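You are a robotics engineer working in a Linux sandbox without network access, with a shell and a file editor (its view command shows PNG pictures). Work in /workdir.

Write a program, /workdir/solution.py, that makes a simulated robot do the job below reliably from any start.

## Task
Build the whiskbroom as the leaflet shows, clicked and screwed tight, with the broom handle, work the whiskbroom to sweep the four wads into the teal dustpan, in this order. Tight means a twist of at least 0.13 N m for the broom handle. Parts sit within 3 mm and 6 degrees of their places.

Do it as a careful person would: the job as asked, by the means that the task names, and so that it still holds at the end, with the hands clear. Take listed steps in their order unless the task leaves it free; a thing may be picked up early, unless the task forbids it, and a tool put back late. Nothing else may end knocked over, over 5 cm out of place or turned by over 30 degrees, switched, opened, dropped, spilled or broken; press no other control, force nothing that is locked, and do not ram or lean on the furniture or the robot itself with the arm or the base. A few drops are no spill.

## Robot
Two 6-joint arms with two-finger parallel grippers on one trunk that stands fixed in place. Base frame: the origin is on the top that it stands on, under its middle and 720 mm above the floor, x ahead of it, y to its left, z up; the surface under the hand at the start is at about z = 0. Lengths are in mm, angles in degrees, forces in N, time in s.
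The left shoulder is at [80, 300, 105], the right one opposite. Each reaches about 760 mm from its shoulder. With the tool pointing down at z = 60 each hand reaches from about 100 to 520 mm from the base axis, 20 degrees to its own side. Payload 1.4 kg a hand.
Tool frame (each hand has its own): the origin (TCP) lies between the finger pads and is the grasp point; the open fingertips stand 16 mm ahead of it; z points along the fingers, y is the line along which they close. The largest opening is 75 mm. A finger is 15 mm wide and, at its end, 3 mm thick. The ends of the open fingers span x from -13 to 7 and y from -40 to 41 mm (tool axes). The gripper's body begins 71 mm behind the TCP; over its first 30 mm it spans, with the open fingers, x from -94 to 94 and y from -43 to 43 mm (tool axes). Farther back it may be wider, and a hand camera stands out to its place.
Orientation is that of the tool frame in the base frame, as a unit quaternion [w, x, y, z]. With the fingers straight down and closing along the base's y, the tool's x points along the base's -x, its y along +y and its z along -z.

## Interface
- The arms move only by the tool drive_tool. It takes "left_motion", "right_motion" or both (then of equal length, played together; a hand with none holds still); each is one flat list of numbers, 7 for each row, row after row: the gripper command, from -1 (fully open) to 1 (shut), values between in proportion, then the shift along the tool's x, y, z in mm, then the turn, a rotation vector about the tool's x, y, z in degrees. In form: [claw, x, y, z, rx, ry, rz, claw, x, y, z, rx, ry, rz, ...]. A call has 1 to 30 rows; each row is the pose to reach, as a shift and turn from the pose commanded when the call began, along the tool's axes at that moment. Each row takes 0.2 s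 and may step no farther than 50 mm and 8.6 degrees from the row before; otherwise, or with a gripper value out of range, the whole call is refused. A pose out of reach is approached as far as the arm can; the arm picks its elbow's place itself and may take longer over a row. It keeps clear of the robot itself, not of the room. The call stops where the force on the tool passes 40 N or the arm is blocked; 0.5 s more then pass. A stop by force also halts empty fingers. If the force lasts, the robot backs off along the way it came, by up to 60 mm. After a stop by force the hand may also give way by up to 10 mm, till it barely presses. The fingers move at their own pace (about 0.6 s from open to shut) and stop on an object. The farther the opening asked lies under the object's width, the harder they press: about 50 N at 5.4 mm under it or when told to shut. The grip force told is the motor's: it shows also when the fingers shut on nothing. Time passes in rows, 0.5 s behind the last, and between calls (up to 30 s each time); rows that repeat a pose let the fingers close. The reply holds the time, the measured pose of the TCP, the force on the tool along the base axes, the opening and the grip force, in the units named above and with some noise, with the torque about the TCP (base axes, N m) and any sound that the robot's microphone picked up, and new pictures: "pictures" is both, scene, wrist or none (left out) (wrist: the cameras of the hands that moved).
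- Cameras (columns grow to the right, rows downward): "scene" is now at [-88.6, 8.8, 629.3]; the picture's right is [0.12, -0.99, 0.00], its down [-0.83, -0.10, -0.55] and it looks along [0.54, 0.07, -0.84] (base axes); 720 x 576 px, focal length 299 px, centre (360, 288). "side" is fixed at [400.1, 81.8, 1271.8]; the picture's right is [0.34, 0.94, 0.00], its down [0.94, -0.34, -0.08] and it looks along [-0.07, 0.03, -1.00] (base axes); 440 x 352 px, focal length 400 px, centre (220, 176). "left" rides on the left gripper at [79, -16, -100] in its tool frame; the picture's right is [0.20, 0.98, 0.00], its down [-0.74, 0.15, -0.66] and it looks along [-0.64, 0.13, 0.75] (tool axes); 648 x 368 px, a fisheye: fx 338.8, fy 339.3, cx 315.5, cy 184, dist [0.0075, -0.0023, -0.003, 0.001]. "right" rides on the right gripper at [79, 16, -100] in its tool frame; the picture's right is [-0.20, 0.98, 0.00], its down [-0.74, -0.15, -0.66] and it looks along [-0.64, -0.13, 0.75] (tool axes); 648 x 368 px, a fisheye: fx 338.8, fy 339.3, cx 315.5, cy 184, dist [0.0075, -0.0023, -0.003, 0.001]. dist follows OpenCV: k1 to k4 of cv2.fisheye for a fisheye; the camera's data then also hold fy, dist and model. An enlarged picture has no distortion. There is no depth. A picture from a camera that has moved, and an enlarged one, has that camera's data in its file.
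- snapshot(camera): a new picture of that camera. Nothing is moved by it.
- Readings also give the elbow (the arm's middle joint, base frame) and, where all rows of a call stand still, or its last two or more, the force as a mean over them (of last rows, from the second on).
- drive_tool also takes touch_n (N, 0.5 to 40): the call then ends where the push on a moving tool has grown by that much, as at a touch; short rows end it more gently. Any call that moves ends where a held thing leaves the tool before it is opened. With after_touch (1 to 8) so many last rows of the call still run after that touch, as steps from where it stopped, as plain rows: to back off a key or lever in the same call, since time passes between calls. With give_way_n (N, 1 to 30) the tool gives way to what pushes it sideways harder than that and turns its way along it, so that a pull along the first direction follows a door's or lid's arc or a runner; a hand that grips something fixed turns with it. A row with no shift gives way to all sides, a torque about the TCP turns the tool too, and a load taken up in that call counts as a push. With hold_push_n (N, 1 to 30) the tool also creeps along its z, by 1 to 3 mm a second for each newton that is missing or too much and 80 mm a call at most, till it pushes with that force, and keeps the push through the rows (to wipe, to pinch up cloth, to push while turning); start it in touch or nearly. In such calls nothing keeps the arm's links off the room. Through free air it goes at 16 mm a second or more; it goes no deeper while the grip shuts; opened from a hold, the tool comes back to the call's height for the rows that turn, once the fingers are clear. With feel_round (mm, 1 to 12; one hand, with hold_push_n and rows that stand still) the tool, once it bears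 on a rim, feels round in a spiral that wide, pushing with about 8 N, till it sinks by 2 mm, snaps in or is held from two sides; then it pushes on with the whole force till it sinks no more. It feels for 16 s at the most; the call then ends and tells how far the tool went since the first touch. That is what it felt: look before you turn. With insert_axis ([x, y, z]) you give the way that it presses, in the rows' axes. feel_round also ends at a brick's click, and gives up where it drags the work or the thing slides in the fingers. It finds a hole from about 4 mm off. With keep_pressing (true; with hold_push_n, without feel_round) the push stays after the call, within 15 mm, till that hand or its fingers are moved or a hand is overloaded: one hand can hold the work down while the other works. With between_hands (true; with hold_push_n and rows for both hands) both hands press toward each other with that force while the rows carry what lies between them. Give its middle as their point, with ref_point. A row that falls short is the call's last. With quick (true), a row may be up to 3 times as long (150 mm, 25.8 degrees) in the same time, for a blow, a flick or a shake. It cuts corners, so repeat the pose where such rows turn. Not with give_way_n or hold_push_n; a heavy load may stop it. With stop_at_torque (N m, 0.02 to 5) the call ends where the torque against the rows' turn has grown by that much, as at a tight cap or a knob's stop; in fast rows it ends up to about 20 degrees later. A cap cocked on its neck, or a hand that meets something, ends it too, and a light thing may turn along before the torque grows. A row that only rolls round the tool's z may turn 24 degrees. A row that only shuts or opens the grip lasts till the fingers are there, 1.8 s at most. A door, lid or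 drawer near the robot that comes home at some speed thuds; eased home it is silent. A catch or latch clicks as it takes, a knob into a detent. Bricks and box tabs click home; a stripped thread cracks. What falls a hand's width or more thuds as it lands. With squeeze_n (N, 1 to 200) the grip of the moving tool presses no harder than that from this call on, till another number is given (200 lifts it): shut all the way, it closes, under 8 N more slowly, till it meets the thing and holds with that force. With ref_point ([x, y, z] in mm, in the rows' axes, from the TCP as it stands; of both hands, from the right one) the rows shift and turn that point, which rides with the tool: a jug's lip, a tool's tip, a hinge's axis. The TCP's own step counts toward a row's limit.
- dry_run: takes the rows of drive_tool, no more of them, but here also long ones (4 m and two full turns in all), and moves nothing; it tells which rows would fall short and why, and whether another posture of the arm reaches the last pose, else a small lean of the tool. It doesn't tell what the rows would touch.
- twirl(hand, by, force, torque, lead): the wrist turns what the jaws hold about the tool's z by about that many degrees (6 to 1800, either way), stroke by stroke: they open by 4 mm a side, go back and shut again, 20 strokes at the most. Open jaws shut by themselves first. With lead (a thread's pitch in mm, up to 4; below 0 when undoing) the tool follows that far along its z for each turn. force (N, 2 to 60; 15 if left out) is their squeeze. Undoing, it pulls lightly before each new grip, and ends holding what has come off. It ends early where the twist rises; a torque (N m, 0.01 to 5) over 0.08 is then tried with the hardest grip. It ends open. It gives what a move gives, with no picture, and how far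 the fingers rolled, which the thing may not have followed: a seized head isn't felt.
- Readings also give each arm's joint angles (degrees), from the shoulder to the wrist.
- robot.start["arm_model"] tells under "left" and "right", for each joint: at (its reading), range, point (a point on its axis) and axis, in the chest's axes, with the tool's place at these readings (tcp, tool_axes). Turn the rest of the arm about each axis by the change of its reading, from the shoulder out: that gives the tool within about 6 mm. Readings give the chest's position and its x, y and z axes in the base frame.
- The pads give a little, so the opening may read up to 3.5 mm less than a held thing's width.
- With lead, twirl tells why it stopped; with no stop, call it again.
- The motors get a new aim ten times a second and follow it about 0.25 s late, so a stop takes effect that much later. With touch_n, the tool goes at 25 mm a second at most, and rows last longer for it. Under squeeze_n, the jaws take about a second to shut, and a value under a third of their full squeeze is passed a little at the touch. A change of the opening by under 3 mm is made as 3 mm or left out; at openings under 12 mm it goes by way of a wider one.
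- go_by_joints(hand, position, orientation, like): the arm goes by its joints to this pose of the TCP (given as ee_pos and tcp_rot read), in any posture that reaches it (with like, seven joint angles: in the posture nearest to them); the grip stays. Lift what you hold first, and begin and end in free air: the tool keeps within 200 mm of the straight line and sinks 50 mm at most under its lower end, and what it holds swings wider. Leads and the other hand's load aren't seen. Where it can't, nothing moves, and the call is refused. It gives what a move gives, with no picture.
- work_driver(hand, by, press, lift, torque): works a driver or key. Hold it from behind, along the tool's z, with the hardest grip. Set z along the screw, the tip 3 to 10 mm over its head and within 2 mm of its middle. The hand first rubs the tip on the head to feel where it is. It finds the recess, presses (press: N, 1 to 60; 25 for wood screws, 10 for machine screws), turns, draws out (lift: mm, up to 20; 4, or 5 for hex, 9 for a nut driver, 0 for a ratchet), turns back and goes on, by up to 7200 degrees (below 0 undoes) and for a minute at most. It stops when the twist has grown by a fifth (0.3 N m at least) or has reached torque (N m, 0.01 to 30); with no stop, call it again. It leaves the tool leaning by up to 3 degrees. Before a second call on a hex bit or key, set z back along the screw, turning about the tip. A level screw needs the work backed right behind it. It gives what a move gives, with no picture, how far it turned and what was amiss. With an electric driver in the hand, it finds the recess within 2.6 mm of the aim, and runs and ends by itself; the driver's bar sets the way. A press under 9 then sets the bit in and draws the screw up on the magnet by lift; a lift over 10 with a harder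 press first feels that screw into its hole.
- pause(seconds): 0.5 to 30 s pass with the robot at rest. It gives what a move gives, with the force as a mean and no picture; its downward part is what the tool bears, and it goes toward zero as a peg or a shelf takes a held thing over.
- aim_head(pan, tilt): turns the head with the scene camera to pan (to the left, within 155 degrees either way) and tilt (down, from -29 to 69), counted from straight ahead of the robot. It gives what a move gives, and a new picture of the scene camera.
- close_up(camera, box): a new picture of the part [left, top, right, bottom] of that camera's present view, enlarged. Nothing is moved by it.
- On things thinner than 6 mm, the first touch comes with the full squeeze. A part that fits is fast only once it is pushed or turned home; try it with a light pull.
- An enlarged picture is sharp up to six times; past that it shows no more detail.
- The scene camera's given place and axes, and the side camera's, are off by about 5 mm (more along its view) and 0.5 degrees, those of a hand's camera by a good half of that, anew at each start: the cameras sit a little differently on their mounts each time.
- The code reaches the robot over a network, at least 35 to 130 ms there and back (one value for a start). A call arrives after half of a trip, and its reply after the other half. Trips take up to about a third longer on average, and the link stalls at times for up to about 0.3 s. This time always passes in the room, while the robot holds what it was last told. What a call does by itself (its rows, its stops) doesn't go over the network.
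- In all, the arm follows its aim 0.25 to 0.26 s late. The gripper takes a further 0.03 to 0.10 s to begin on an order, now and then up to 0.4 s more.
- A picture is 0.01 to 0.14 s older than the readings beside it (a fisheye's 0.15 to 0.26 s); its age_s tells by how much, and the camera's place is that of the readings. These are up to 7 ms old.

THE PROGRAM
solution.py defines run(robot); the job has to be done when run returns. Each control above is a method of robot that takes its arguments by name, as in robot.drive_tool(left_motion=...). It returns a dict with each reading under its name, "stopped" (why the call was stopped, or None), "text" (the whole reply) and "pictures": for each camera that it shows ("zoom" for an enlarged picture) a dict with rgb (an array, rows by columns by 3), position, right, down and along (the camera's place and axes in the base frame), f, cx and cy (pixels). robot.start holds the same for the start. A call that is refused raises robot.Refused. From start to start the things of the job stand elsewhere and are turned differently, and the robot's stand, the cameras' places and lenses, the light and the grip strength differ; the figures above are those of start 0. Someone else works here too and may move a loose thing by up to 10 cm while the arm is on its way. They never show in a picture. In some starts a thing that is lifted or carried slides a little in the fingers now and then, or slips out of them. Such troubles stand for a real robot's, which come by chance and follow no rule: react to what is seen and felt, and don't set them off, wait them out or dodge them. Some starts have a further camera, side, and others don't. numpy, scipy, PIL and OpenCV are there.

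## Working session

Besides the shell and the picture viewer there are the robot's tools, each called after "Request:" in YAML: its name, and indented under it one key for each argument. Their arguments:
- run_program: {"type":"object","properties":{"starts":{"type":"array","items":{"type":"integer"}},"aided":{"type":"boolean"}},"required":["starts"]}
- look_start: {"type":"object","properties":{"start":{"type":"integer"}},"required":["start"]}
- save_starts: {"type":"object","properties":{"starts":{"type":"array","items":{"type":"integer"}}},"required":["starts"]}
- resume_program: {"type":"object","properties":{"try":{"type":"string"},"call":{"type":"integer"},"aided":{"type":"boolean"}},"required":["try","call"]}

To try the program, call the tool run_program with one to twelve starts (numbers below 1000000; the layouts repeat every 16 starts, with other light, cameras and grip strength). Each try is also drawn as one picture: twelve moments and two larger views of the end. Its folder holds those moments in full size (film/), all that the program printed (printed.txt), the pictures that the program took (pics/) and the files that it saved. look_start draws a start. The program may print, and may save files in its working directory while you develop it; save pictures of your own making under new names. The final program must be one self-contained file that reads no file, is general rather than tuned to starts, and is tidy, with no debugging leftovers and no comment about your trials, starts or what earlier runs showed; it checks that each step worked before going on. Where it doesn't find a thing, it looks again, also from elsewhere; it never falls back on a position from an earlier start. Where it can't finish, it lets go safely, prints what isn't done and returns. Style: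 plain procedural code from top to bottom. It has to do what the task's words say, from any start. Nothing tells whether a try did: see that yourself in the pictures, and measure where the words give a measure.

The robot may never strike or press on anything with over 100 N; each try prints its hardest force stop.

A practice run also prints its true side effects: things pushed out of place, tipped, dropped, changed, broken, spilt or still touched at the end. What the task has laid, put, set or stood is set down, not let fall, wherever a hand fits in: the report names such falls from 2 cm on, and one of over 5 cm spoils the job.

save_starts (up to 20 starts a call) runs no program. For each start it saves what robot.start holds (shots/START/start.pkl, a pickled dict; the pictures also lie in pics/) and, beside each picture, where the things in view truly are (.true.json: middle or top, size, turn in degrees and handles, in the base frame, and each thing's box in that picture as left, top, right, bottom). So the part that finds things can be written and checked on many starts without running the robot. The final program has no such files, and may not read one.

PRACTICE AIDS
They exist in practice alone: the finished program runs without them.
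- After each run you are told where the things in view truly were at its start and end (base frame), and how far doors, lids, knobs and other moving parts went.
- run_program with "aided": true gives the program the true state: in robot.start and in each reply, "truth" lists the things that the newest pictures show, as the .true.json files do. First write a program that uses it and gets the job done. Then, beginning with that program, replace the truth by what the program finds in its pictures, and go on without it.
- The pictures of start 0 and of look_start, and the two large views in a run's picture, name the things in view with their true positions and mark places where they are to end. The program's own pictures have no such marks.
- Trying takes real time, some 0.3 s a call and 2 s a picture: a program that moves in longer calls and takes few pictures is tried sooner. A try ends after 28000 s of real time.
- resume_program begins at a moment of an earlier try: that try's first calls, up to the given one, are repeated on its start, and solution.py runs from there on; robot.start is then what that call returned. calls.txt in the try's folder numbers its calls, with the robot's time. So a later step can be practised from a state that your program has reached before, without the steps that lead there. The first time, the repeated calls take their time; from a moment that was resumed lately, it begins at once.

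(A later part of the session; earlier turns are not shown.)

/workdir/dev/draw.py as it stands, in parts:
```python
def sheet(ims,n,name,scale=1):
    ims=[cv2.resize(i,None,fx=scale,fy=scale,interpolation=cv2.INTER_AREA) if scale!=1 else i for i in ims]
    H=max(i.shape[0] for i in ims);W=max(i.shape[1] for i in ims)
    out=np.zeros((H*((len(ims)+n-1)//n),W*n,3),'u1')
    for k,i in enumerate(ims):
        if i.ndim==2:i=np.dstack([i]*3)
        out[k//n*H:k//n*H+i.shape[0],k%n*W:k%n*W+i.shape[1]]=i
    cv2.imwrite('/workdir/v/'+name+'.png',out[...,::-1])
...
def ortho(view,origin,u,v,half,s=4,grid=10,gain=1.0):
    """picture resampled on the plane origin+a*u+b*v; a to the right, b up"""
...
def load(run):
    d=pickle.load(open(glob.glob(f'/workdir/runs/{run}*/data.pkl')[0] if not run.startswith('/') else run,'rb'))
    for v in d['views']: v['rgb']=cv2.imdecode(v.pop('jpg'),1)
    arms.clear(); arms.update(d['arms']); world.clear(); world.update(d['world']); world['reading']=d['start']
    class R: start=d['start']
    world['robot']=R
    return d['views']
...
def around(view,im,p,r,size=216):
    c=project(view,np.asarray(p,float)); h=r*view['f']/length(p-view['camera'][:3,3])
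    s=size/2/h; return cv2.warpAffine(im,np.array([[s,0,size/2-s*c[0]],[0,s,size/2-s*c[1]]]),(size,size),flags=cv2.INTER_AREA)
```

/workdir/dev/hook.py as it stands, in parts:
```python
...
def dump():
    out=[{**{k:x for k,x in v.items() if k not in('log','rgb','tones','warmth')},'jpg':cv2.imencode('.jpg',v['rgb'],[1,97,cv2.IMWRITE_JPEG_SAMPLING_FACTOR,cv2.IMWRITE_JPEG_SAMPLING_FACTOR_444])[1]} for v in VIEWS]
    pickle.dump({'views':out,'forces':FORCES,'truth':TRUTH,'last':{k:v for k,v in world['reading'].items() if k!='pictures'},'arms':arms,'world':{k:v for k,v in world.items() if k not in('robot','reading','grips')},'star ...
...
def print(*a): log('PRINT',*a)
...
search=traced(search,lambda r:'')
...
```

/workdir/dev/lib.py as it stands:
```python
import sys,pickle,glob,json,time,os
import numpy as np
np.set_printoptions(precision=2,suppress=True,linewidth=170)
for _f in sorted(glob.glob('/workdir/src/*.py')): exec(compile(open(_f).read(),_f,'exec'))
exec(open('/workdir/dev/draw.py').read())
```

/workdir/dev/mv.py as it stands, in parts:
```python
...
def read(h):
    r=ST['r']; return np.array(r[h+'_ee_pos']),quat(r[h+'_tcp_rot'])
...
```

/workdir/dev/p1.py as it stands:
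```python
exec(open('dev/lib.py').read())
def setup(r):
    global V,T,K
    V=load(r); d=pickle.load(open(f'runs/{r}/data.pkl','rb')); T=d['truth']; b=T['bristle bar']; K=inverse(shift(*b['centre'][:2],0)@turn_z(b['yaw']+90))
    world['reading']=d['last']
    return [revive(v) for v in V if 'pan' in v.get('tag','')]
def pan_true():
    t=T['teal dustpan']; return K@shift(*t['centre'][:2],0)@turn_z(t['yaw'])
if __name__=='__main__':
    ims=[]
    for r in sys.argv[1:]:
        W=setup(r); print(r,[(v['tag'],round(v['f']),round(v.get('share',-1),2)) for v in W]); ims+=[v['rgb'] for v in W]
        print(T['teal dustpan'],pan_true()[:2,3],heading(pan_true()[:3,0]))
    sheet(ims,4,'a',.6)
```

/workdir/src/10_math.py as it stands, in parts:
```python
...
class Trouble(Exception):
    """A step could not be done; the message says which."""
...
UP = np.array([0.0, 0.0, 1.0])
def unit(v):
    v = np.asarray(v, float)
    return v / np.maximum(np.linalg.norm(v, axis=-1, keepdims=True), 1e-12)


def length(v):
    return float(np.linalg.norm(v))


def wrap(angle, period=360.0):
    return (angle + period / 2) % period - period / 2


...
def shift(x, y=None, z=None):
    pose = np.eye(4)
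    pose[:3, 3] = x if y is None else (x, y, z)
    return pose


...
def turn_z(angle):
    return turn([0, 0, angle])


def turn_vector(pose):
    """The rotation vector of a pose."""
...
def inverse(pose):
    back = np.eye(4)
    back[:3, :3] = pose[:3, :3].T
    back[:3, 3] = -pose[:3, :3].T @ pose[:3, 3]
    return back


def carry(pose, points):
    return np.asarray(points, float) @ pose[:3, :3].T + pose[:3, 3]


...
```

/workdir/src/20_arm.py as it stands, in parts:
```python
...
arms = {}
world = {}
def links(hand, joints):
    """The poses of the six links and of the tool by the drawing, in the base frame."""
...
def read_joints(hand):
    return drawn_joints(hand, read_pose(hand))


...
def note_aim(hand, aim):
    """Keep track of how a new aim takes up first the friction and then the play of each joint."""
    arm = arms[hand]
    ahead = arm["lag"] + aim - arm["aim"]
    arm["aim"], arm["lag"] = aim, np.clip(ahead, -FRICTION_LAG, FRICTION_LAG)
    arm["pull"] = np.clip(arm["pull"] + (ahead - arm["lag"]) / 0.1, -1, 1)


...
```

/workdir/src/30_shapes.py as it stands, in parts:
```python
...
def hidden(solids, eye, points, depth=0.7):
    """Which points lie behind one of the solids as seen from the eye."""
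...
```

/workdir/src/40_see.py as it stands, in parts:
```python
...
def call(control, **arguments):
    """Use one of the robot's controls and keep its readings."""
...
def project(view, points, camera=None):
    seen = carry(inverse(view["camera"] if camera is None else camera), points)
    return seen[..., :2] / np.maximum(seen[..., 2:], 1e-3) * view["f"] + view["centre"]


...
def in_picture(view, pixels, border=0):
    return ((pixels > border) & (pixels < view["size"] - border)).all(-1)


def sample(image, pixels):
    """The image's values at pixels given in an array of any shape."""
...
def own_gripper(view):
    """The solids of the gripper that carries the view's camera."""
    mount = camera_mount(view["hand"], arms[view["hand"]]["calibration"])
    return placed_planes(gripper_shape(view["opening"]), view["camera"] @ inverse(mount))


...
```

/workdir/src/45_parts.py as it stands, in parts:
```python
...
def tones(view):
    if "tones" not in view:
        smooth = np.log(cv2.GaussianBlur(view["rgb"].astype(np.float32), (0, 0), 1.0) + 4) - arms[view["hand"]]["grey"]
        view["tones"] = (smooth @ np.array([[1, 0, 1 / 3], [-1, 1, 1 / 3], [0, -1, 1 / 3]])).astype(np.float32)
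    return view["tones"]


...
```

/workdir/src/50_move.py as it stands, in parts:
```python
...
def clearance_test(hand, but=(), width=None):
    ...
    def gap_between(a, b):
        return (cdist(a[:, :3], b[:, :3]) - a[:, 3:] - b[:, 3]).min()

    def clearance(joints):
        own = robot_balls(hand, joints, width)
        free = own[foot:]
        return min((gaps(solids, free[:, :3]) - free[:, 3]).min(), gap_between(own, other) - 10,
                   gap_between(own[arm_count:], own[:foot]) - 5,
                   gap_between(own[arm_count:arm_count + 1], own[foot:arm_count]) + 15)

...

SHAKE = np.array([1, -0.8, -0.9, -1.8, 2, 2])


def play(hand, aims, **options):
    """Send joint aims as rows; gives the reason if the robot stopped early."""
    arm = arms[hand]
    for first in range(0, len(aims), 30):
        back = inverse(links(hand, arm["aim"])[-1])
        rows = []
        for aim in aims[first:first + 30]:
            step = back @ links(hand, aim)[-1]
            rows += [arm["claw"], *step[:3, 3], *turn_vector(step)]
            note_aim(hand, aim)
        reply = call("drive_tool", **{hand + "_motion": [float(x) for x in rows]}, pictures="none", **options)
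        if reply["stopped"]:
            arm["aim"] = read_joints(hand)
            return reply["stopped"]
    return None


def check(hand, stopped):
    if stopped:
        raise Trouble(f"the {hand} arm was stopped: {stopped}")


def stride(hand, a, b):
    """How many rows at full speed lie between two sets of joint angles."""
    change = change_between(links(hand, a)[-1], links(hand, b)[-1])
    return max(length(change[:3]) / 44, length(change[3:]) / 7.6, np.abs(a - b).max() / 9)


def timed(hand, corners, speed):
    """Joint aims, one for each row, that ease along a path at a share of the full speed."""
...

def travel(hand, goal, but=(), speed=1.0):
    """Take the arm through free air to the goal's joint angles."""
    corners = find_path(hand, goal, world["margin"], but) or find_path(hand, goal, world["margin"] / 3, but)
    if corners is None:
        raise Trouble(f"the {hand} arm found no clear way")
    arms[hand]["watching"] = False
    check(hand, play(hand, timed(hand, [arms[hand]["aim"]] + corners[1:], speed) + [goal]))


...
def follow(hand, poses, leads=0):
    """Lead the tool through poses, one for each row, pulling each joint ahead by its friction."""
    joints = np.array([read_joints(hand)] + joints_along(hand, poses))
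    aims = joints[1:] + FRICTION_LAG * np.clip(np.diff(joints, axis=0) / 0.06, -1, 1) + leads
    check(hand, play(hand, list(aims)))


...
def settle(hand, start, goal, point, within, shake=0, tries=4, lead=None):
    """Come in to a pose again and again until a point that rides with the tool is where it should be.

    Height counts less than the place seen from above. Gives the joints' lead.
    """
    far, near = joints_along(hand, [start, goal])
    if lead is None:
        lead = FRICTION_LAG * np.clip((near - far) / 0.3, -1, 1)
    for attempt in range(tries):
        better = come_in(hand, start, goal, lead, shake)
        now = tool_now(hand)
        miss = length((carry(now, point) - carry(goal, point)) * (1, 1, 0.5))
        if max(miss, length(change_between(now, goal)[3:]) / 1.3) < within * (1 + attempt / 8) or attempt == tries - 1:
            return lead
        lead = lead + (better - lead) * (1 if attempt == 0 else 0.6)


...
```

View /workdir/v/a.png

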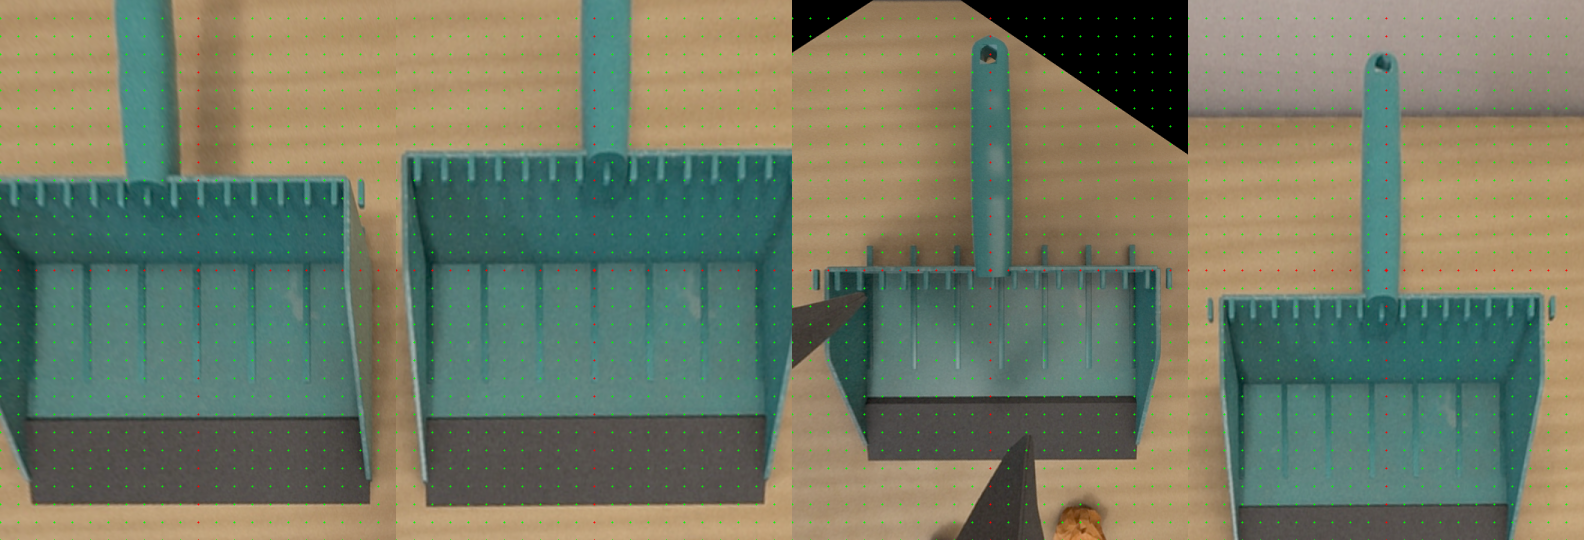

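```bash
cd /workdir && cat > dev/lay.py <<'E'
exec(open('/workdir/dev/lib.py').read())
import re
LAY={}
for s in range(36):
    T=LAY.setdefault(s%16,{})
    for f in glob.glob(f'/workdir/shots/{s}/pics/*.true.json'):
        d=json.load(open(f))
        for t in (d if isinstance(d,list) else d.get('things',[])): T[t['name']]=t
for f in glob.glob('/workdir/runs/015*/data.pkl')+glob.glob('/workdir/runs/007*/data.pkl'):
    s=int(re.search(r'start(\d+)',f).group(1))
    for k,t in pickle.load(open(f,'rb')).get('truth',{}).items():
        if 'wad' in k or 'pan' in k or 'shirt' in k: LAY[s%16].setdefault(k,t)
def kit_of(T): b=T['bristle bar']; return inverse(shift(*b['centre'][:2],0)@turn_z(wrap(b['yaw']+90,180)))
if __name__=='__main__':
  pickle.dump(LAY,open('/workdir/v/lay.pkl','wb'))
  for s,T in LAY.items():
    t=T.get('teal dustpan')
    if not t: print(s,'no pan'); continue
    P=shift(*t['centre'][:2],0)@turn_z(t['yaw'])
    print(s,'pan base',t['centre'][:2],t['yaw'],'shirt',T.get('small yellow t-shirt',{}).get('centre'),' wads(pan frame)',[(k[0],*carry(inverse(P),w['centre'])[:2].round().astype(int).tolist()) for k,w in sorted(T.items()) if 'wad' in k])
    print('      base',[(k[0],*map(int,w['centre'])) for k,w in sorted(T.items()) if 'wad' in k])
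  print({k:w['size'] for k,w in LAY[1].items() if 'wad' in k or 'shirt' in k}); print({k:w['size'] for k,w in LAY[4].items() if 'wad' in k or 'shirt' in k})
E
python dev/lay.py
```

```text
0 pan base [491.0, 615.0] -93.0 shirt [606.0, 229.0, 32.0]  wads(pan frame) [('g', 105, -245), ('o', 187, -177), ('p', 91, -163), ('r', 164, -255)]
      base [('g', 241, 523, 13), ('o', 304, 438, 13), ('p', 323, 533, 14), ('r', 228, 465, 13)]
1 pan base [514.0, 498.0] -180.0 shirt [606.0, 229.0, 32.0]  wads(pan frame) [('g', 276, -26), ('o', 174, 52), ('p', 198, -38), ('r', 251, 61)]
      base [('g', 238, 524, 13), ('o', 340, 446, 13), ('p', 316, 536, 14), ('r', 263, 437, 13)]
2 pan base [466.0, 480.0] 176.0 shirt [556.0, 229.0, 32.0]  wads(pan frame) [('g', 283, -29), ('o', 189, 69), ('p', 202, -21), ('r', 285, 41)]
      base [('g', 186, 529, 13), ('o', 273, 424, 13), ('p', 266, 515, 14), ('r', 179, 459, 13)]
3 pan base [557.0, 549.0] 97.0 shirt [656.0, 229.0, 32.0]  wads(pan frame) [('g', -5, 265), ('o', -73, 203), ('p', 11, 165), ('r', -77, 281)]
      base [('g', 295, 512, 13), ('o', 364, 452, 13), ('p', 392, 540, 14), ('r', 288, 438, 13)]
4 pan base [580.0, 451.0] -176.0 shirt [656.0, 229.0, 32.0]  wads(pan frame) [('g', 288, -75), ('o', 189, -28), ('p', 181, -97), ('r', 286, -7)]
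      base [('g', 287, 506, 13), ('o', 389, 466, 13), ('p', 393, 535, 14), ('r', 294, 438, 13)]
5 pan base [518.0, 480.0] 173.0 shirt [606.0, 229.0, 32.0]  wads(pan frame) [('g', 264, 14), ('o', 198, 66), ('p', 209, -25), ('r', 267, 81)]
      base [('g', 254, 498, 13), ('o', 313, 439, 13), ('p', 314, 530, 14), ('r', 243, 432, 13)]
6 pan base [531.0, 523.0] -165.0 shirt [606.0, 229.0, 32.0]  wads(pan frame) [('g', 271, -74), ('o', 207, 25), ('p', 186, -54), ('r', 301, 26)]
      base [('g', 250, 524, 13), ('o', 338, 445, 13), ('p', 337, 527, 14), ('r', 247, 420, 13)]
7 pan base [518.0, 494.0] 165.0 shirt [606.0, 229.0, 32.0]  wads(pan frame) [('g', 274, 42), ('o', 171, 102), ('p', 188, 35), ('r', 245, 118)]
      base [('g', 242, 524, 13), ('o', 326, 440, 13), ('p', 327, 509, 14), ('r', 251, 443, 13)]
8 pan base [571.0, 513.0] 163.0 shirt None  wads(pan frame) [('o', 169, 121), ('p', 185, 61), ('r', 238, 128)]
      base [('o', 374, 447, 13), ('p', 376, 509, 14), ('r', 306, 460, 13)]
9 pan base [518.0, 479.0] 178.0 shirt [606.0, 229.0, 32.0]  wads(pan frame) [('o', 201, 43), ('r', 283, 61)]
      base [('o', 316, 443, 13), ('r', 233, 428, 13)]
10 pan base [518.0, 510.0] 166.0 shirt [606.0, 229.0, 32.0]  wads(pan frame) [('o', 164, 131), ('r', 258, 134)]
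      base [('o', 327, 423, 13), ('r', 235, 442, 13)]
11 pan base [577.0, 426.0] -177.0 shirt None  wads(pan frame) [('o', 201, 10), ('p', 200, -60), ('r', 287, -3)]
      base [('o', 377, 406, 13), ('p', 374, 475, 14), ('r', 290, 414, 13)]
12 pan base [532.0, 526.0] -176.0 shirt [606.0, 229.0, 32.0]  wads(pan frame) [('o', 239, 61)]
      base [('o', 298, 448, 13)]
13 pan base [527.0, 507.0] -85.0 shirt None  wads(pan frame) [('o', 102, -161), ('p', 16, -166), ('r', 97, -240)]
      base [('o', 376, 391, 13), ('p', 363, 477, 14), ('r', 296, 389, 13)]
14 pan base [565.0, 443.0] -178.0 shirt None  wads(pan frame) [('o', 196, 43), ('p', 194, -21), ('r', 290, 60)]
      base [('o', 371, 393, 13), ('p', 370, 457, 14), ('r', 277, 373, 13)]
15 pan base [524.0, 476.0] 173.0 shirt [606.0, 229.0, 32.0]  wads(pan frame) [('o', 193, 53)]
      base [('o', 326, 447, 13)]Traceback (most recent call last):
  File "/workdir/dev/lay.py", line 22, in <module>
    print({k:w['size'] for k,w in LAY[1].items() if 'wad' in k or 'shirt' in k}); print({k:w['size'] for k,w in LAY[4].items() if 'wad' in k or 'shirt' in k})
             ~^^^^^^^^
KeyError: 'size'
```

```bash
cd /workdir && cat > dev/p3.py <<'E'
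exec(open('dev/p1.py').read().split("if __name__")[0])
W=setup('015_start1'); P=pan_true()
ims=[ortho(W[5],carry(P,(0,0,30)),-P[:3,0],UP,(150,60),s=5,grid=10,gain=1.6),ortho(W[5],carry(P,(0,93,30)),-P[:3,0],UP,(150,60),s=5,grid=10,gain=1.6)]
a=np.vstack(ims); b=np.hstack([around(W[4],W[4]['rgb'],carry(P,(0,0,45)),40,375),around(W[6],W[6]['rgb'],carry(P,(-40,0,45)),70,375),around(W[3],W[3]['rgb'],carry(P,(-60,0,45)),80,375),around(W[1],W[1]['rgb'],carry(P,(0,0,45)),30,375)])
sheet([np.vstack([a[:500],a[650:1150],b])],1,'a',.75)
E
python dev/p3.py
```

```text
(no output)
```

View /workdir/v/a.png

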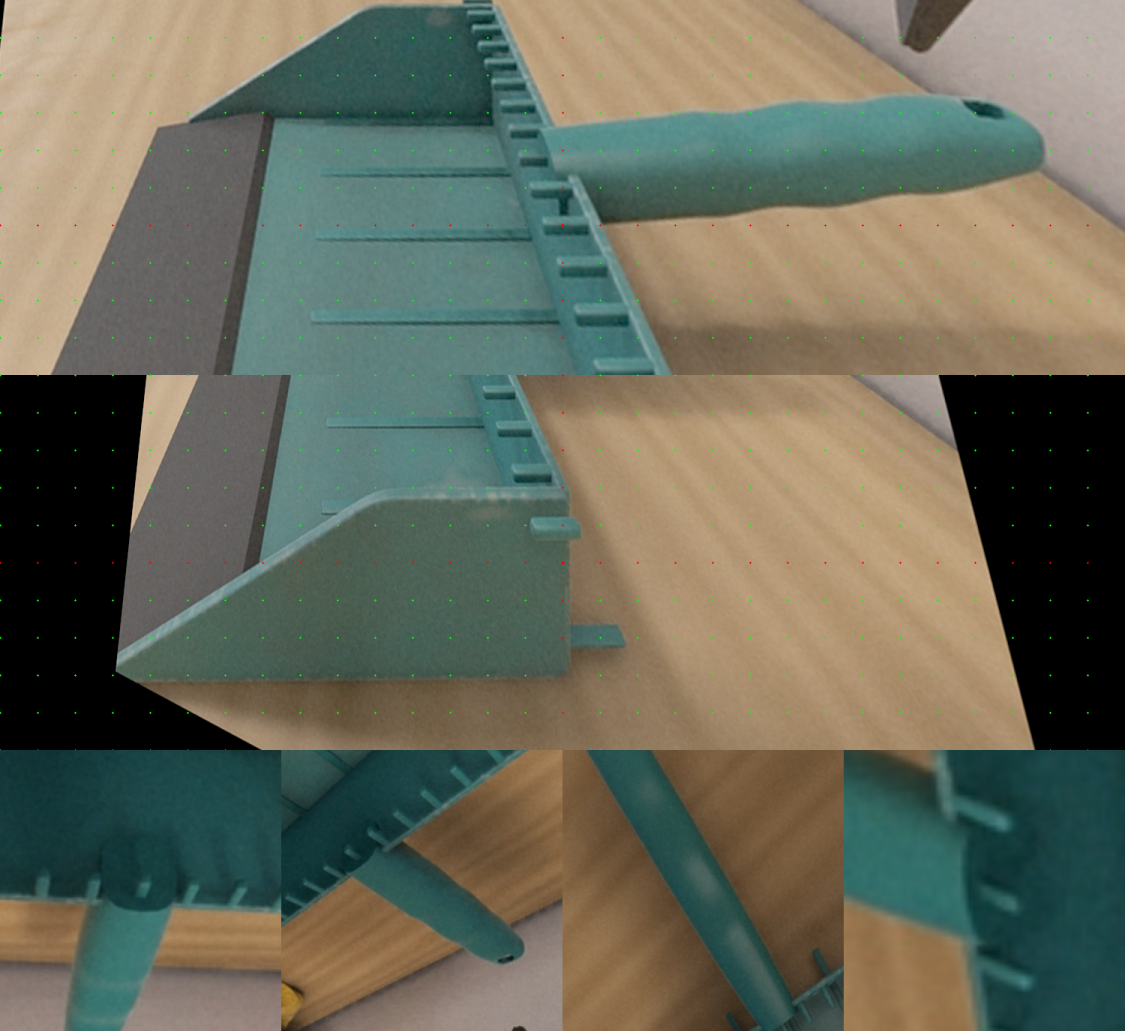

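```bash
cd /workdir && for r in 027_start99 027_start105; do echo == $r; ./lg $r 400 150 | awk '/CHECKPOINT tuft3/{f=1} f' | head -48; done
```

```text
== 027_start99
== 027_start105
```

```bash
cd /workdir && for r in 027_start99 027_start105; do echo == $r; ./lg $r 400 150 | awk '/CHECKPOINT tuft 3/{f=1} f' | grep -v "^  *File\|^  *\^\|^ *return" | head -36; done
```

```text
== 027_start99
[251 t=408] CHECKPOINT tuft 3
[252 t=412] plan_move right shoulder ('h11 l6 lo', np.int64(10), ([0., 0., 101.]), True)
[261 t=422] best_pose shoulder (([-28.7, -246.5, 25.3]), 'tilt', 91, 'yaw', -179, (0.65))
[261 t=422] plan_move right shoulder ('h6 l5 lo', np.int64(10), ([0., 0., 101.]), True)
[268 t=433] settle 1 [-0.7 0. -1.6] [0.2 0. 0.1]
[269 t=434] take right shoulder [0.0, 8.3]
[278 t=452] check_hold [-0. 0.4 -0.6 0.3 1.7 0.1] at [2.5 -1. 124.9] share 0.61 [0.31, 0.78]
[283 t=464] settle 4 [-0.4 0.6 0.8] [0. 0.1 0. ]
[285 t=464] check_hold [-0.7 -1. -0.3 -0.3 0.7 -0.1] at [-0.8 -0.3 117. ] share 0.41 [0.41, 0.73]
[289 t=475] settle 4 [0. 0.6 1.2] [0.2 -0.1 -0.1]
[291 t=475] check_hold [0. -0.3 -0.1 0. 0.1 -0.1] at [-0.5 0.5 117.4] share 0.40 [0.52, 0.76]
[295 t=483] Traceback (most recent call last):
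 try: experiment(robot)
 ~~~~~~~~~~^^^^^^^
 persist(add_part,name)
 ~~~~~~~^^^^^^^^^^^^^^^
 if not any(push(hand, tool_for(hand, seat), seat[:3, 3], force) for force in forces or (6,)) and forces:
 ~~~^^^^^^^^^^^^^^^^^^^^^^^^^^^^^^^^^^^^^^^^^^^^^^^^^^^^^^^^^^^^^^^^^^^^^^^^^^^^^^^^^^
 if not any(push(hand, tool_for(hand, seat), seat[:3, 3], force) for force in forces or (6,)) and forces:
 ~~~~^^^^^^^^^^^^^^^^^^^^^^^^^^^^^^^^^^^^^^^^^^^^^^^^
 check(hand, play(hand, [bearing(hand, tool, point, force * share) for share in shares]))
 ~~~~^^^^^^^^^^^^^^^^^^^^^^^^^^^^^^^^^^^^^^^^^^^^^^^^^^^^^^^^^^^^^^^^^^^^^^^
 reply = call("drive_tool", **{hand + "_motion": [float(x) for x in rows]}, pictures="none", **options)
 r=_call(control,**k)
 reply = getattr(world["robot"], control)(**arguments)
 ~~~~~~~~~~~~^^
Refused: row 10 steps farther than a row can; nothing moved

== 027_start105
[261 t=407] CHECKPOINT tuft 3
[262 t=410] plan_move right shoulder ('h90 l39 lo', np.int64(30), ([0., 0., 101.]), True)
[270 t=421] best_pose shoulder (([-14.8, -212.8, 9.5]), 'tilt', 0, 'yaw', 0, (0.63))
[270 t=421] plan_move right shoulder ('h90 l39 lo', np.int64(30), ([-0., -0., 101.]), True)
[277 t=431] settle 2 [-0.4 -0. 0.1] [-0.1 0.1 -0.2]
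[278 t=432] take right shoulder [0.0, 28.5]
[288 t=450] check_hold [-0.2 0.4 0.5 0.2 0.1 0.3] at [0.5 1.6 124.8] share 0.38 [0.74, 0.47]
[293 t=457] settle 4 [1.6 0.5 9.6] [-0.1 -0.4 -0.1]
[295 t=457] check_hold [-0. -0.5 -0.2 -0. 0.1 -0.2] at [2.3 -0.5 125. ] share 0.41 [0.92, 0.45]
[299 t=462] settle 4 [2.3 0.5 18. ] [0.1 -0.5 -0.2]
[301 t=462] check_hold [0.1 -1. 0.1 -0.3 0.2 -0.1] at [2.9 -0.3 134.3] share 0.43 [0.95, 0.53]
[305 t=468] settle 4 [3. 1.6 22.4] [-0. -0.5 -0.2]
[307 t=468] check_hold [0. 0. -0.1 -0.2 0. -0.1] at [3.3 1.5 137.9] share 0.43 [0.89, 0.52]
[311 t=474] settle 4 [4.4 -1.1 21.2] [-0.9 -0.7 -0.6]
[313 t=474] check_hold [-0.1 1.4 0. -0. -0.3 0.1] at [3. 0.2 137.4] share 0.48 [0.95, 0.52]
[315 t=476] Traceback (most recent call last):
 try: experiment(robot)
 ~~~~~~~~~~^^^^^^^
 persist(add_part,name)
 ~~~~~~~^^^^^^^^^^^^^^^
 lead = enter(hand, seat, entry, radius, least)
 lead = settle(hand, start, goal, arms[hand]["held"][1][:3, 3], 0.5, shake=1, lead=lead)
 n=NCALL[0]; r=_st(hand,start,goal,point,within,**k); log('settle',NCALL[0]-n,(carry(tool_now(hand),point)-carry(goal,point)).round(1),change_between(
 ~~~^^^^^^^^^^^^^^^^^^^^^^^^^^^^^^^^^^
 better = come_in(hand, start, goal, lead, shake)
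 check(hand, play(hand, [far] + [loose, loose, far, far] * shake + [(far + near) / 2, near, near]))
 ~~~~^^^^^^^^^^^^^^^^^^^^^^^^^^^^^^^^^^^^^^^^^^^^^^^^^^^^^^^^^^^^^^^^^^^^^^^^^^^^^^^^^
 reply = call("drive_tool", **{hand + "_motion": [float(x) for x in rows]}, pictures="none", **options)
 r=_call(control,**k)
 reply = getattr(world["robot"], control)(**arguments)
 ~~~~~~~~~~~~^^
Refused: row 1 steps farther than a row can; nothing moved
```

```bash
cd /workdir && cp -r src v/src_027 && python - <<'E'
import re
p='src/50_move.py'; s=open(p).read()
s=s.replace('''gap_between(own, other) - 10,''','''gap_between(own, other) - 40,''')
a=s.index('def play(hand'); b=s.index('def stride(')
s=s[:a]+'''def play(hand, aims, **options):
    """Send joint aims as rows, with more rows put in where a step would be too long."""
    arm = arms[hand]
    aims = [aim for a, b in zip([arm["aim"]] + aims, aims) for aim in np.linspace(a, b, int(stride(hand, a, b) / 1.06) + 2)[1:]]
    for first in range(0, len(aims), 30):
        back = inverse(links(hand, arm["aim"])[-1])
        rows = []
        for aim in aims[first:first + 30]:
            step = back @ links(hand, aim)[-1]
            rows += [arm["claw"], *step[:3, 3], *turn_vector(step)]
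            note_aim(hand, aim)
        reply = call("drive_tool", **{hand + "_motion": [float(x) for x in rows]}, pictures="none", **options)
        why = reply["stopped"] or next((key for key in reply if "out of reach" in key), None)
        if why:
            arm["aim"], arm["astray"] = read_joints(hand), True
            raise Trouble(f"the {hand} arm did not get through: {why}")


def anchor(hand):
    """After a stop, make the robot's aim agree again with the one that rows are counted from."""
    arm = arms[hand]
    if arm.pop("astray", False):
        pose = links(hand, arm["aim"])[-1]
        vector = np.radians(turn_vector(pose))
        call("go_by_joints", hand=hand, position=pose[:3, 3].tolist(), like=list(world["reading"][hand + "_joint angles"]),
             orientation=[math.cos(length(vector) / 2), *(unit(vector) * math.sin(length(vector) / 2)).tolist()])


'''+s[b:]
s=s.replace('''    check(hand, play(hand, timed(hand, [arms[hand]["aim"]] + corners[1:], speed) + [goal]))''','''    speed = CARRYING_SPEED if "held" in arms[hand] else 1.0
    play(hand, timed(hand, [arms[hand]["aim"]] + corners[1:], speed) + [goal])
    anchor(hand)''')
s=s.replace('def travel(hand, goal, but=(), speed=1.0):','def travel(hand, goal, but=()):')
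s=s.replace('''SHAKE = np.array([1, -0.8, -0.9, -1.8, 2, 2])
''','''SHAKE = np.array([1, -0.8, -0.9, -1.8, 2, 2])
MOST_LEAD = np.array([0.7, 1.1, 1.2, 1.9, 1.6, 1.5])
CARRYING_SPEED = 0.6
''')
s=s.replace("    check(hand, play(hand, list(aims)))","    play(hand, list(aims))")
s=s.replace("    check(hand, play(hand, [far] + [loose, loose, far, far] * shake + [(far + near) / 2, near, near]))","    play(hand, [far] + [loose, loose, far, far] * shake + [(far + near) / 2, near, near])")
s=s.replace("        lead = lead + (better - lead) * (1 if attempt == 0 else 0.6)","        lead = np.clip(lead + (better - lead) * (1 if attempt == 0 else 0.6), -MOST_LEAD, MOST_LEAD)")
open(p,'w').write(s)
p='src/40_see.py'; s=open(p).read()
s=s.replace('''    reply = getattr(world["robot"], control)(**arguments)
''','''    try:
        reply = getattr(world["robot"], control)(**arguments)
    except world["robot"].Refused as refusal:
        raise Trouble(f"the robot refused: {refusal}") from None
''')
open(p,'w').write(s)
E
grep -n "check(hand" src/*.py; python - <<'E'
import pickle
d=pickle.load(open('/workdir/runs/027_start100/data.pkl','rb')); print({k:v for k,v in d['last'].items() if k!='text'})
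import numpy as np
for r in ('027_start100','027_start106'):
    d=pickle.load(open(f'/workdir/runs/{r}/data.pkl','rb'))
    for h in ('left','right'):
        D=np.array([f[2]-f[4] for f in d['forces'] if f[0]==h]); print(r,h,np.percentile(np.abs(D),[50,90,97],axis=0).round(2).tolist())
E
```

```text
src/70_fetch.py:183:    check(hand, play(hand, [bearing(hand, tool, point, force * share) for share in shares]))
src/70_fetch.py:191:    check(hand, play(hand, [joints + lead for joints in down]))
{'stopped': None, 't': 943.2, 'left_ee_pos': [455.4, 126.2, 303.3], 'left_tcp_rot': [0.319, 0.193, 0.914, -0.157], 'left_force': [0.0, 0.2, 0.2], 'left_mean force': [-0.78, 0.45, -0.27], 'left_moment': [0.07, -0.05, -0.01], 'left_width': 0.0, 'left_grasp_force': 44.7, 'left_joint angles': [18.9, 22.2, 0.0, 41.2, 76.6, 77.4, -0.3], 'left_elbow': [172.9, 261.0, 349.0], 'right_ee_pos': [428.9, 6.5, 301.8], 'right_tcp_rot': [0.437, -0.302, 0.837, 0.129], 'right_force': [4.2, 3.0, 3.3], 'right_mean force': [4.59, 3.38, 4.2], 'right_moment': [0.03, -0.06, 0.06], 'right_width': 38.6, 'right_grasp_force': 0.1, 'right_joint angles': [41.1, 14.9, 0.0, 61.1, 49.9, 93.8, -0.6], 'right_elbow': [126.2, -242.0, 360.1], 'chest position': [-0.1, -0.1, 105.2], 'chest axes': [[1.0, 0.0, 0.0], [0.0, 1.0, 0.0], [0.0, 0.0, 1.0]], 'truth': [{'name': 'bristle bar', 'centre': [448.0, 29.0, 95.0], 'size': [176.0, 30.0, 12.0], 'yaw': -83.0, 'tilt': 0, 'foot_top_z': [89.0, 101.0]}, {'name': 'broom collar', 'centre': [449.0, 29.0, 161.0], 'size': [29.0, 29.0, 12.0], 'yaw': -77.0, 'tilt': 0, 'foot_top_z': [155.0, 167.0]}, {'name': 'grip sleeve', 'centre': [449.0, 29.0, 251.0], 'size': [25.0, 25.0, 47.0], 'yaw': 77.0, 'tilt': 0, 'foot_top_z': [227.0, 274.0]}, {'name': 'bristle tuft', 'centre': [450.0, 16.0, 65.0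], 'size': [24.0, 18.0, 97.0], 'yaw': -83.0, 'tilt': 0, 'foot_top_z': [16.0, 113.0]}, {'name': 'bristle tuft', 'centre': [453.0, -9.0, 65.0], 'size': [24.0, 18.0, 97.0], 'yaw': -83.0, 'tilt': 0, 'foot_top_z': [16.0, 113.0]}, {'name': 'bristle tuft', 'centre': [456.0, -34.0, 65.0], 'size': [24.0, 18.0, 97.0], 'yaw': -83.0, 'tilt': 0, 'foot_top_z': [16.0, 113.0]}, {'name': 'bristle tuft', 'centre': [440.0, 92.0, 65.0], 'size': [24.0, 18.0, 97.0], 'yaw': -83.0, 'tilt': 0, 'foot_top_z': [16.0, 113.0]}, {'name': 'bristle tuft', 'centre': [443.0, 67.0, 65.0], 'size': [24.0, 18.0, 97.0], 'yaw': -83.0, 'tilt': 0, 'foot_top_z': [16.0, 113.0]}, {'name': 'bristle tuft', 'centre': [447.0, 42.0, 65.0], 'size': [24.0, 18.0, 97.0], 'yaw': -83.0, 'tilt': 0, 'foot_top_z': [16.0, 113.0]}, {'name': 'broom shoulder', 'centre': [448.0, 29.0, 139.0], 'size': [166.0, 30.0, 76.0], 'yaw': -83.0, 'tilt': 0, 'foot_top_z': [101.0, 177.0]}, {'name': 'broom handle', 'centre': [448.0, 29.0, 225.0], 'size': [21.0, 21.0, 115.0], 'yaw': 123.0, 'tilt': 0, 'foot_top_z': [167.0, 282.0]}, {'name': 'hanging cap', 'centre': [448.0, 29.0, 288.0], 'size': [25.0, 25.0, 26.0], 'yaw': 70.0, 'tilt': 0, 'foot_top_z': [275.0, 302.0]}, {'name': 'teal dustpan', 'centre': [580.0, 451.0, 32.0], 'size': [260.0, 190.0, 64.0], 'yaw': -176.0, 'tilt': 0, 'foot_top_z': [0.0, 64.0], 'handles': [[657.0, 457.0, 49.0]]}, {'name': 'grey project board', 'centre': [359.0, 18.0, 49.0], 'size': [600.0, 240.0, 97.0], 'yaw': -83.0, 'tilt': 0, 'foot_top_z': [0.0, 97.0]}, {'name': 'whiskbroom leaflet', 'centre': [639.0, -147.0, 133.0], 'size': [420.0, 193.0, 265.0], 'yaw': -89.0, 'tilt': 0, 'foot_top_z': [0.0, 265.0]}, {'name': 'small yellow t-shirt', 'centre': [656.0, 229.0, 32.0], 'corners': [[585.0, 329.0, 3.0], [555.0, 280.0, 4.0], [703.0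, 112.0, 8.0], [755.0, 195.0, 2.0]], 'top_z': 111.0, 'own_corners': [[577.0, 225.0, 1.0], [649.0, 233.0, 1.0], [705.0, 131.0, 1.0], [601.0, 306.0, 1.0]], 'lies_open': 0.21, 'neck': [740.0, 206.0, 5.0]}]}
027_start100 left [[0.07, 0.13, 0.24, 0.59, 0.33, 0.35], [0.19, 0.34, 0.55, 1.06, 0.7, 0.66], [0.27, 0.48, 0.83, 1.32, 0.92, 0.81]]
027_start100 right [[0.06, 0.21, 0.31, 0.6, 0.34, 0.55], [0.15, 0.55, 1.04, 1.21, 0.71, 1.06], [0.21, 0.73, 1.6, 1.47, 0.86, 1.98]]
027_start106 left [[0.06, 0.23, 0.23, 0.63, 0.27, 0.39], [0.23, 0.53, 0.54, 0.96, 0.61, 0.74], [0.34, 0.65, 0.71, 1.18, 0.77, 0.88]]
027_start106 right [[0.1, 0.25, 0.36, 0.67, 0.39, 0.59], [0.21, 0.71, 1.24, 1.28, 0.77, 1.06], [0.28, 1.08, 1.8, 9.86, 1.41, 1.31]]
```

```bash
cd /workdir && cat > dev/p4.py <<'E'
exec(open('dev/p1.py').read().split("if __name__")[0])
S={}
ims=[]
for s in range(8):
    W=setup(f'015_start{s}')[:3]; P=pan_true()
    print(s,arms['left']['grey'])
    for v in W:
        for k,t in T.items():
            if 'wad' in k:
                c=carry(K,t['centre']); pts=c+np.mgrid[-6:7:3,-6:7:3,0:1].reshape(3,-1).T
                if in_picture(v,project(v,pts)).all() and not hidden(own_gripper(v),v['camera'][:3,3],pts).any(): S.setdefault(k,[]).append(sample(tones(v),project(v,pts)))
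        for k,pts in (('ramp',np.mgrid[95:125:5,-70:70:10,4:5]),('floor',np.mgrid[10:80:8,-70:70:10,3:4]),('back',np.mgrid[0:1,-70:70:10,10:40:5]),('table',np.mgrid[135:150:5,-90:90:10,0:1])):
            pts=carry(P,pts.reshape(3,-1).T)
            if s not in(0,3) and in_picture(v,project(v,pts)).all() and not hidden(own_gripper(v),v['camera'][:3,3],pts).any(): S.setdefault(k,[]).append(sample(tones(v),project(v,pts)))
        if 'small yellow t-shirt' in T:
            pts=carry(K,T['small yellow t-shirt']['centre'])+np.mgrid[-25:26:5,-25:26:5,0:1].reshape(3,-1).T
            if in_picture(v,project(v,pts)).all() and not hidden(own_gripper(v),v['camera'][:3,3],pts).any(): S.setdefault('shirt',[]).append(sample(tones(v),project(v,pts)))
for k,x in S.items(): print(k,len(x),np.percentile(np.vstack(x),[3,20,50,80,97],axis=0).T.round(2).tolist())
E
python dev/p4.py
```

```text
0 [4.85 4.77 4.67]
1 [4.5  4.45 4.42]
2 [4.69 4.63 4.56]
3 [4.64 4.55 4.5 ]
4 [4.63 4.57 4.5 ]
5 [4.62 4.53 4.45]
6 [4.57 4.54 4.5 ]
7 [4.62 4.63 4.62]
orange tissue wad 23 [[0.3, 0.45, 0.48, 0.52, 0.58], [0.6, 0.66, 0.71, 0.76, 0.88], [-0.34, 0.03, 0.14, 0.23, 0.33]]
purple tissue wad 24 [[0.28, 0.3, 0.33, 0.36, 0.39], [-0.62, -0.59, -0.56, -0.53, -0.5], [-0.17, -0.02, 0.1, 0.22, 0.33]]
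green tissue wad 23 [[-0.7, -0.64, -0.6, -0.56, -0.54], [0.42, 0.45, 0.49, 0.53, 0.57], [-0.45, -0.26, -0.15, -0.04, 0.12]]
red tissue wad 11 [[0.82, 0.88, 0.94, 1.01, 1.1], [0.01, 0.04, 0.07, 0.09, 0.13], [-0.5, -0.29, -0.14, -0.01, 0.15]]
shirt 9 [[0.21, 0.23, 0.27, 0.3, 0.34], [0.69, 0.79, 0.88, 0.93, 0.99], [-0.68, -0.38, -0.19, -0.03, 0.17]]
ramp 18 [[0.01, 0.02, 0.03, 0.04, 0.05], [-0.0, 0.01, 0.02, 0.03, 0.05], [-0.69, -0.54, -0.47, -0.43, -0.39]]
floor 18 [[-0.82, -0.65, -0.53, -0.47, -0.43], [-0.01, -0.0, 0.01, 0.02, 0.03], [-0.34, -0.11, -0.03, 0.03, 0.08]]
back 18 [[-1.06, -0.98, -0.9, -0.77, -0.68], [-0.09, -0.06, -0.04, -0.02, 0.0], [-0.68, -0.58, -0.51, -0.44, -0.37]]
table 18 [[0.18, 0.18, 0.19, 0.2, 0.21], [0.29, 0.31, 0.33, 0.34, 0.36], [0.15, 0.28, 0.38, 0.43, 0.47]]
```

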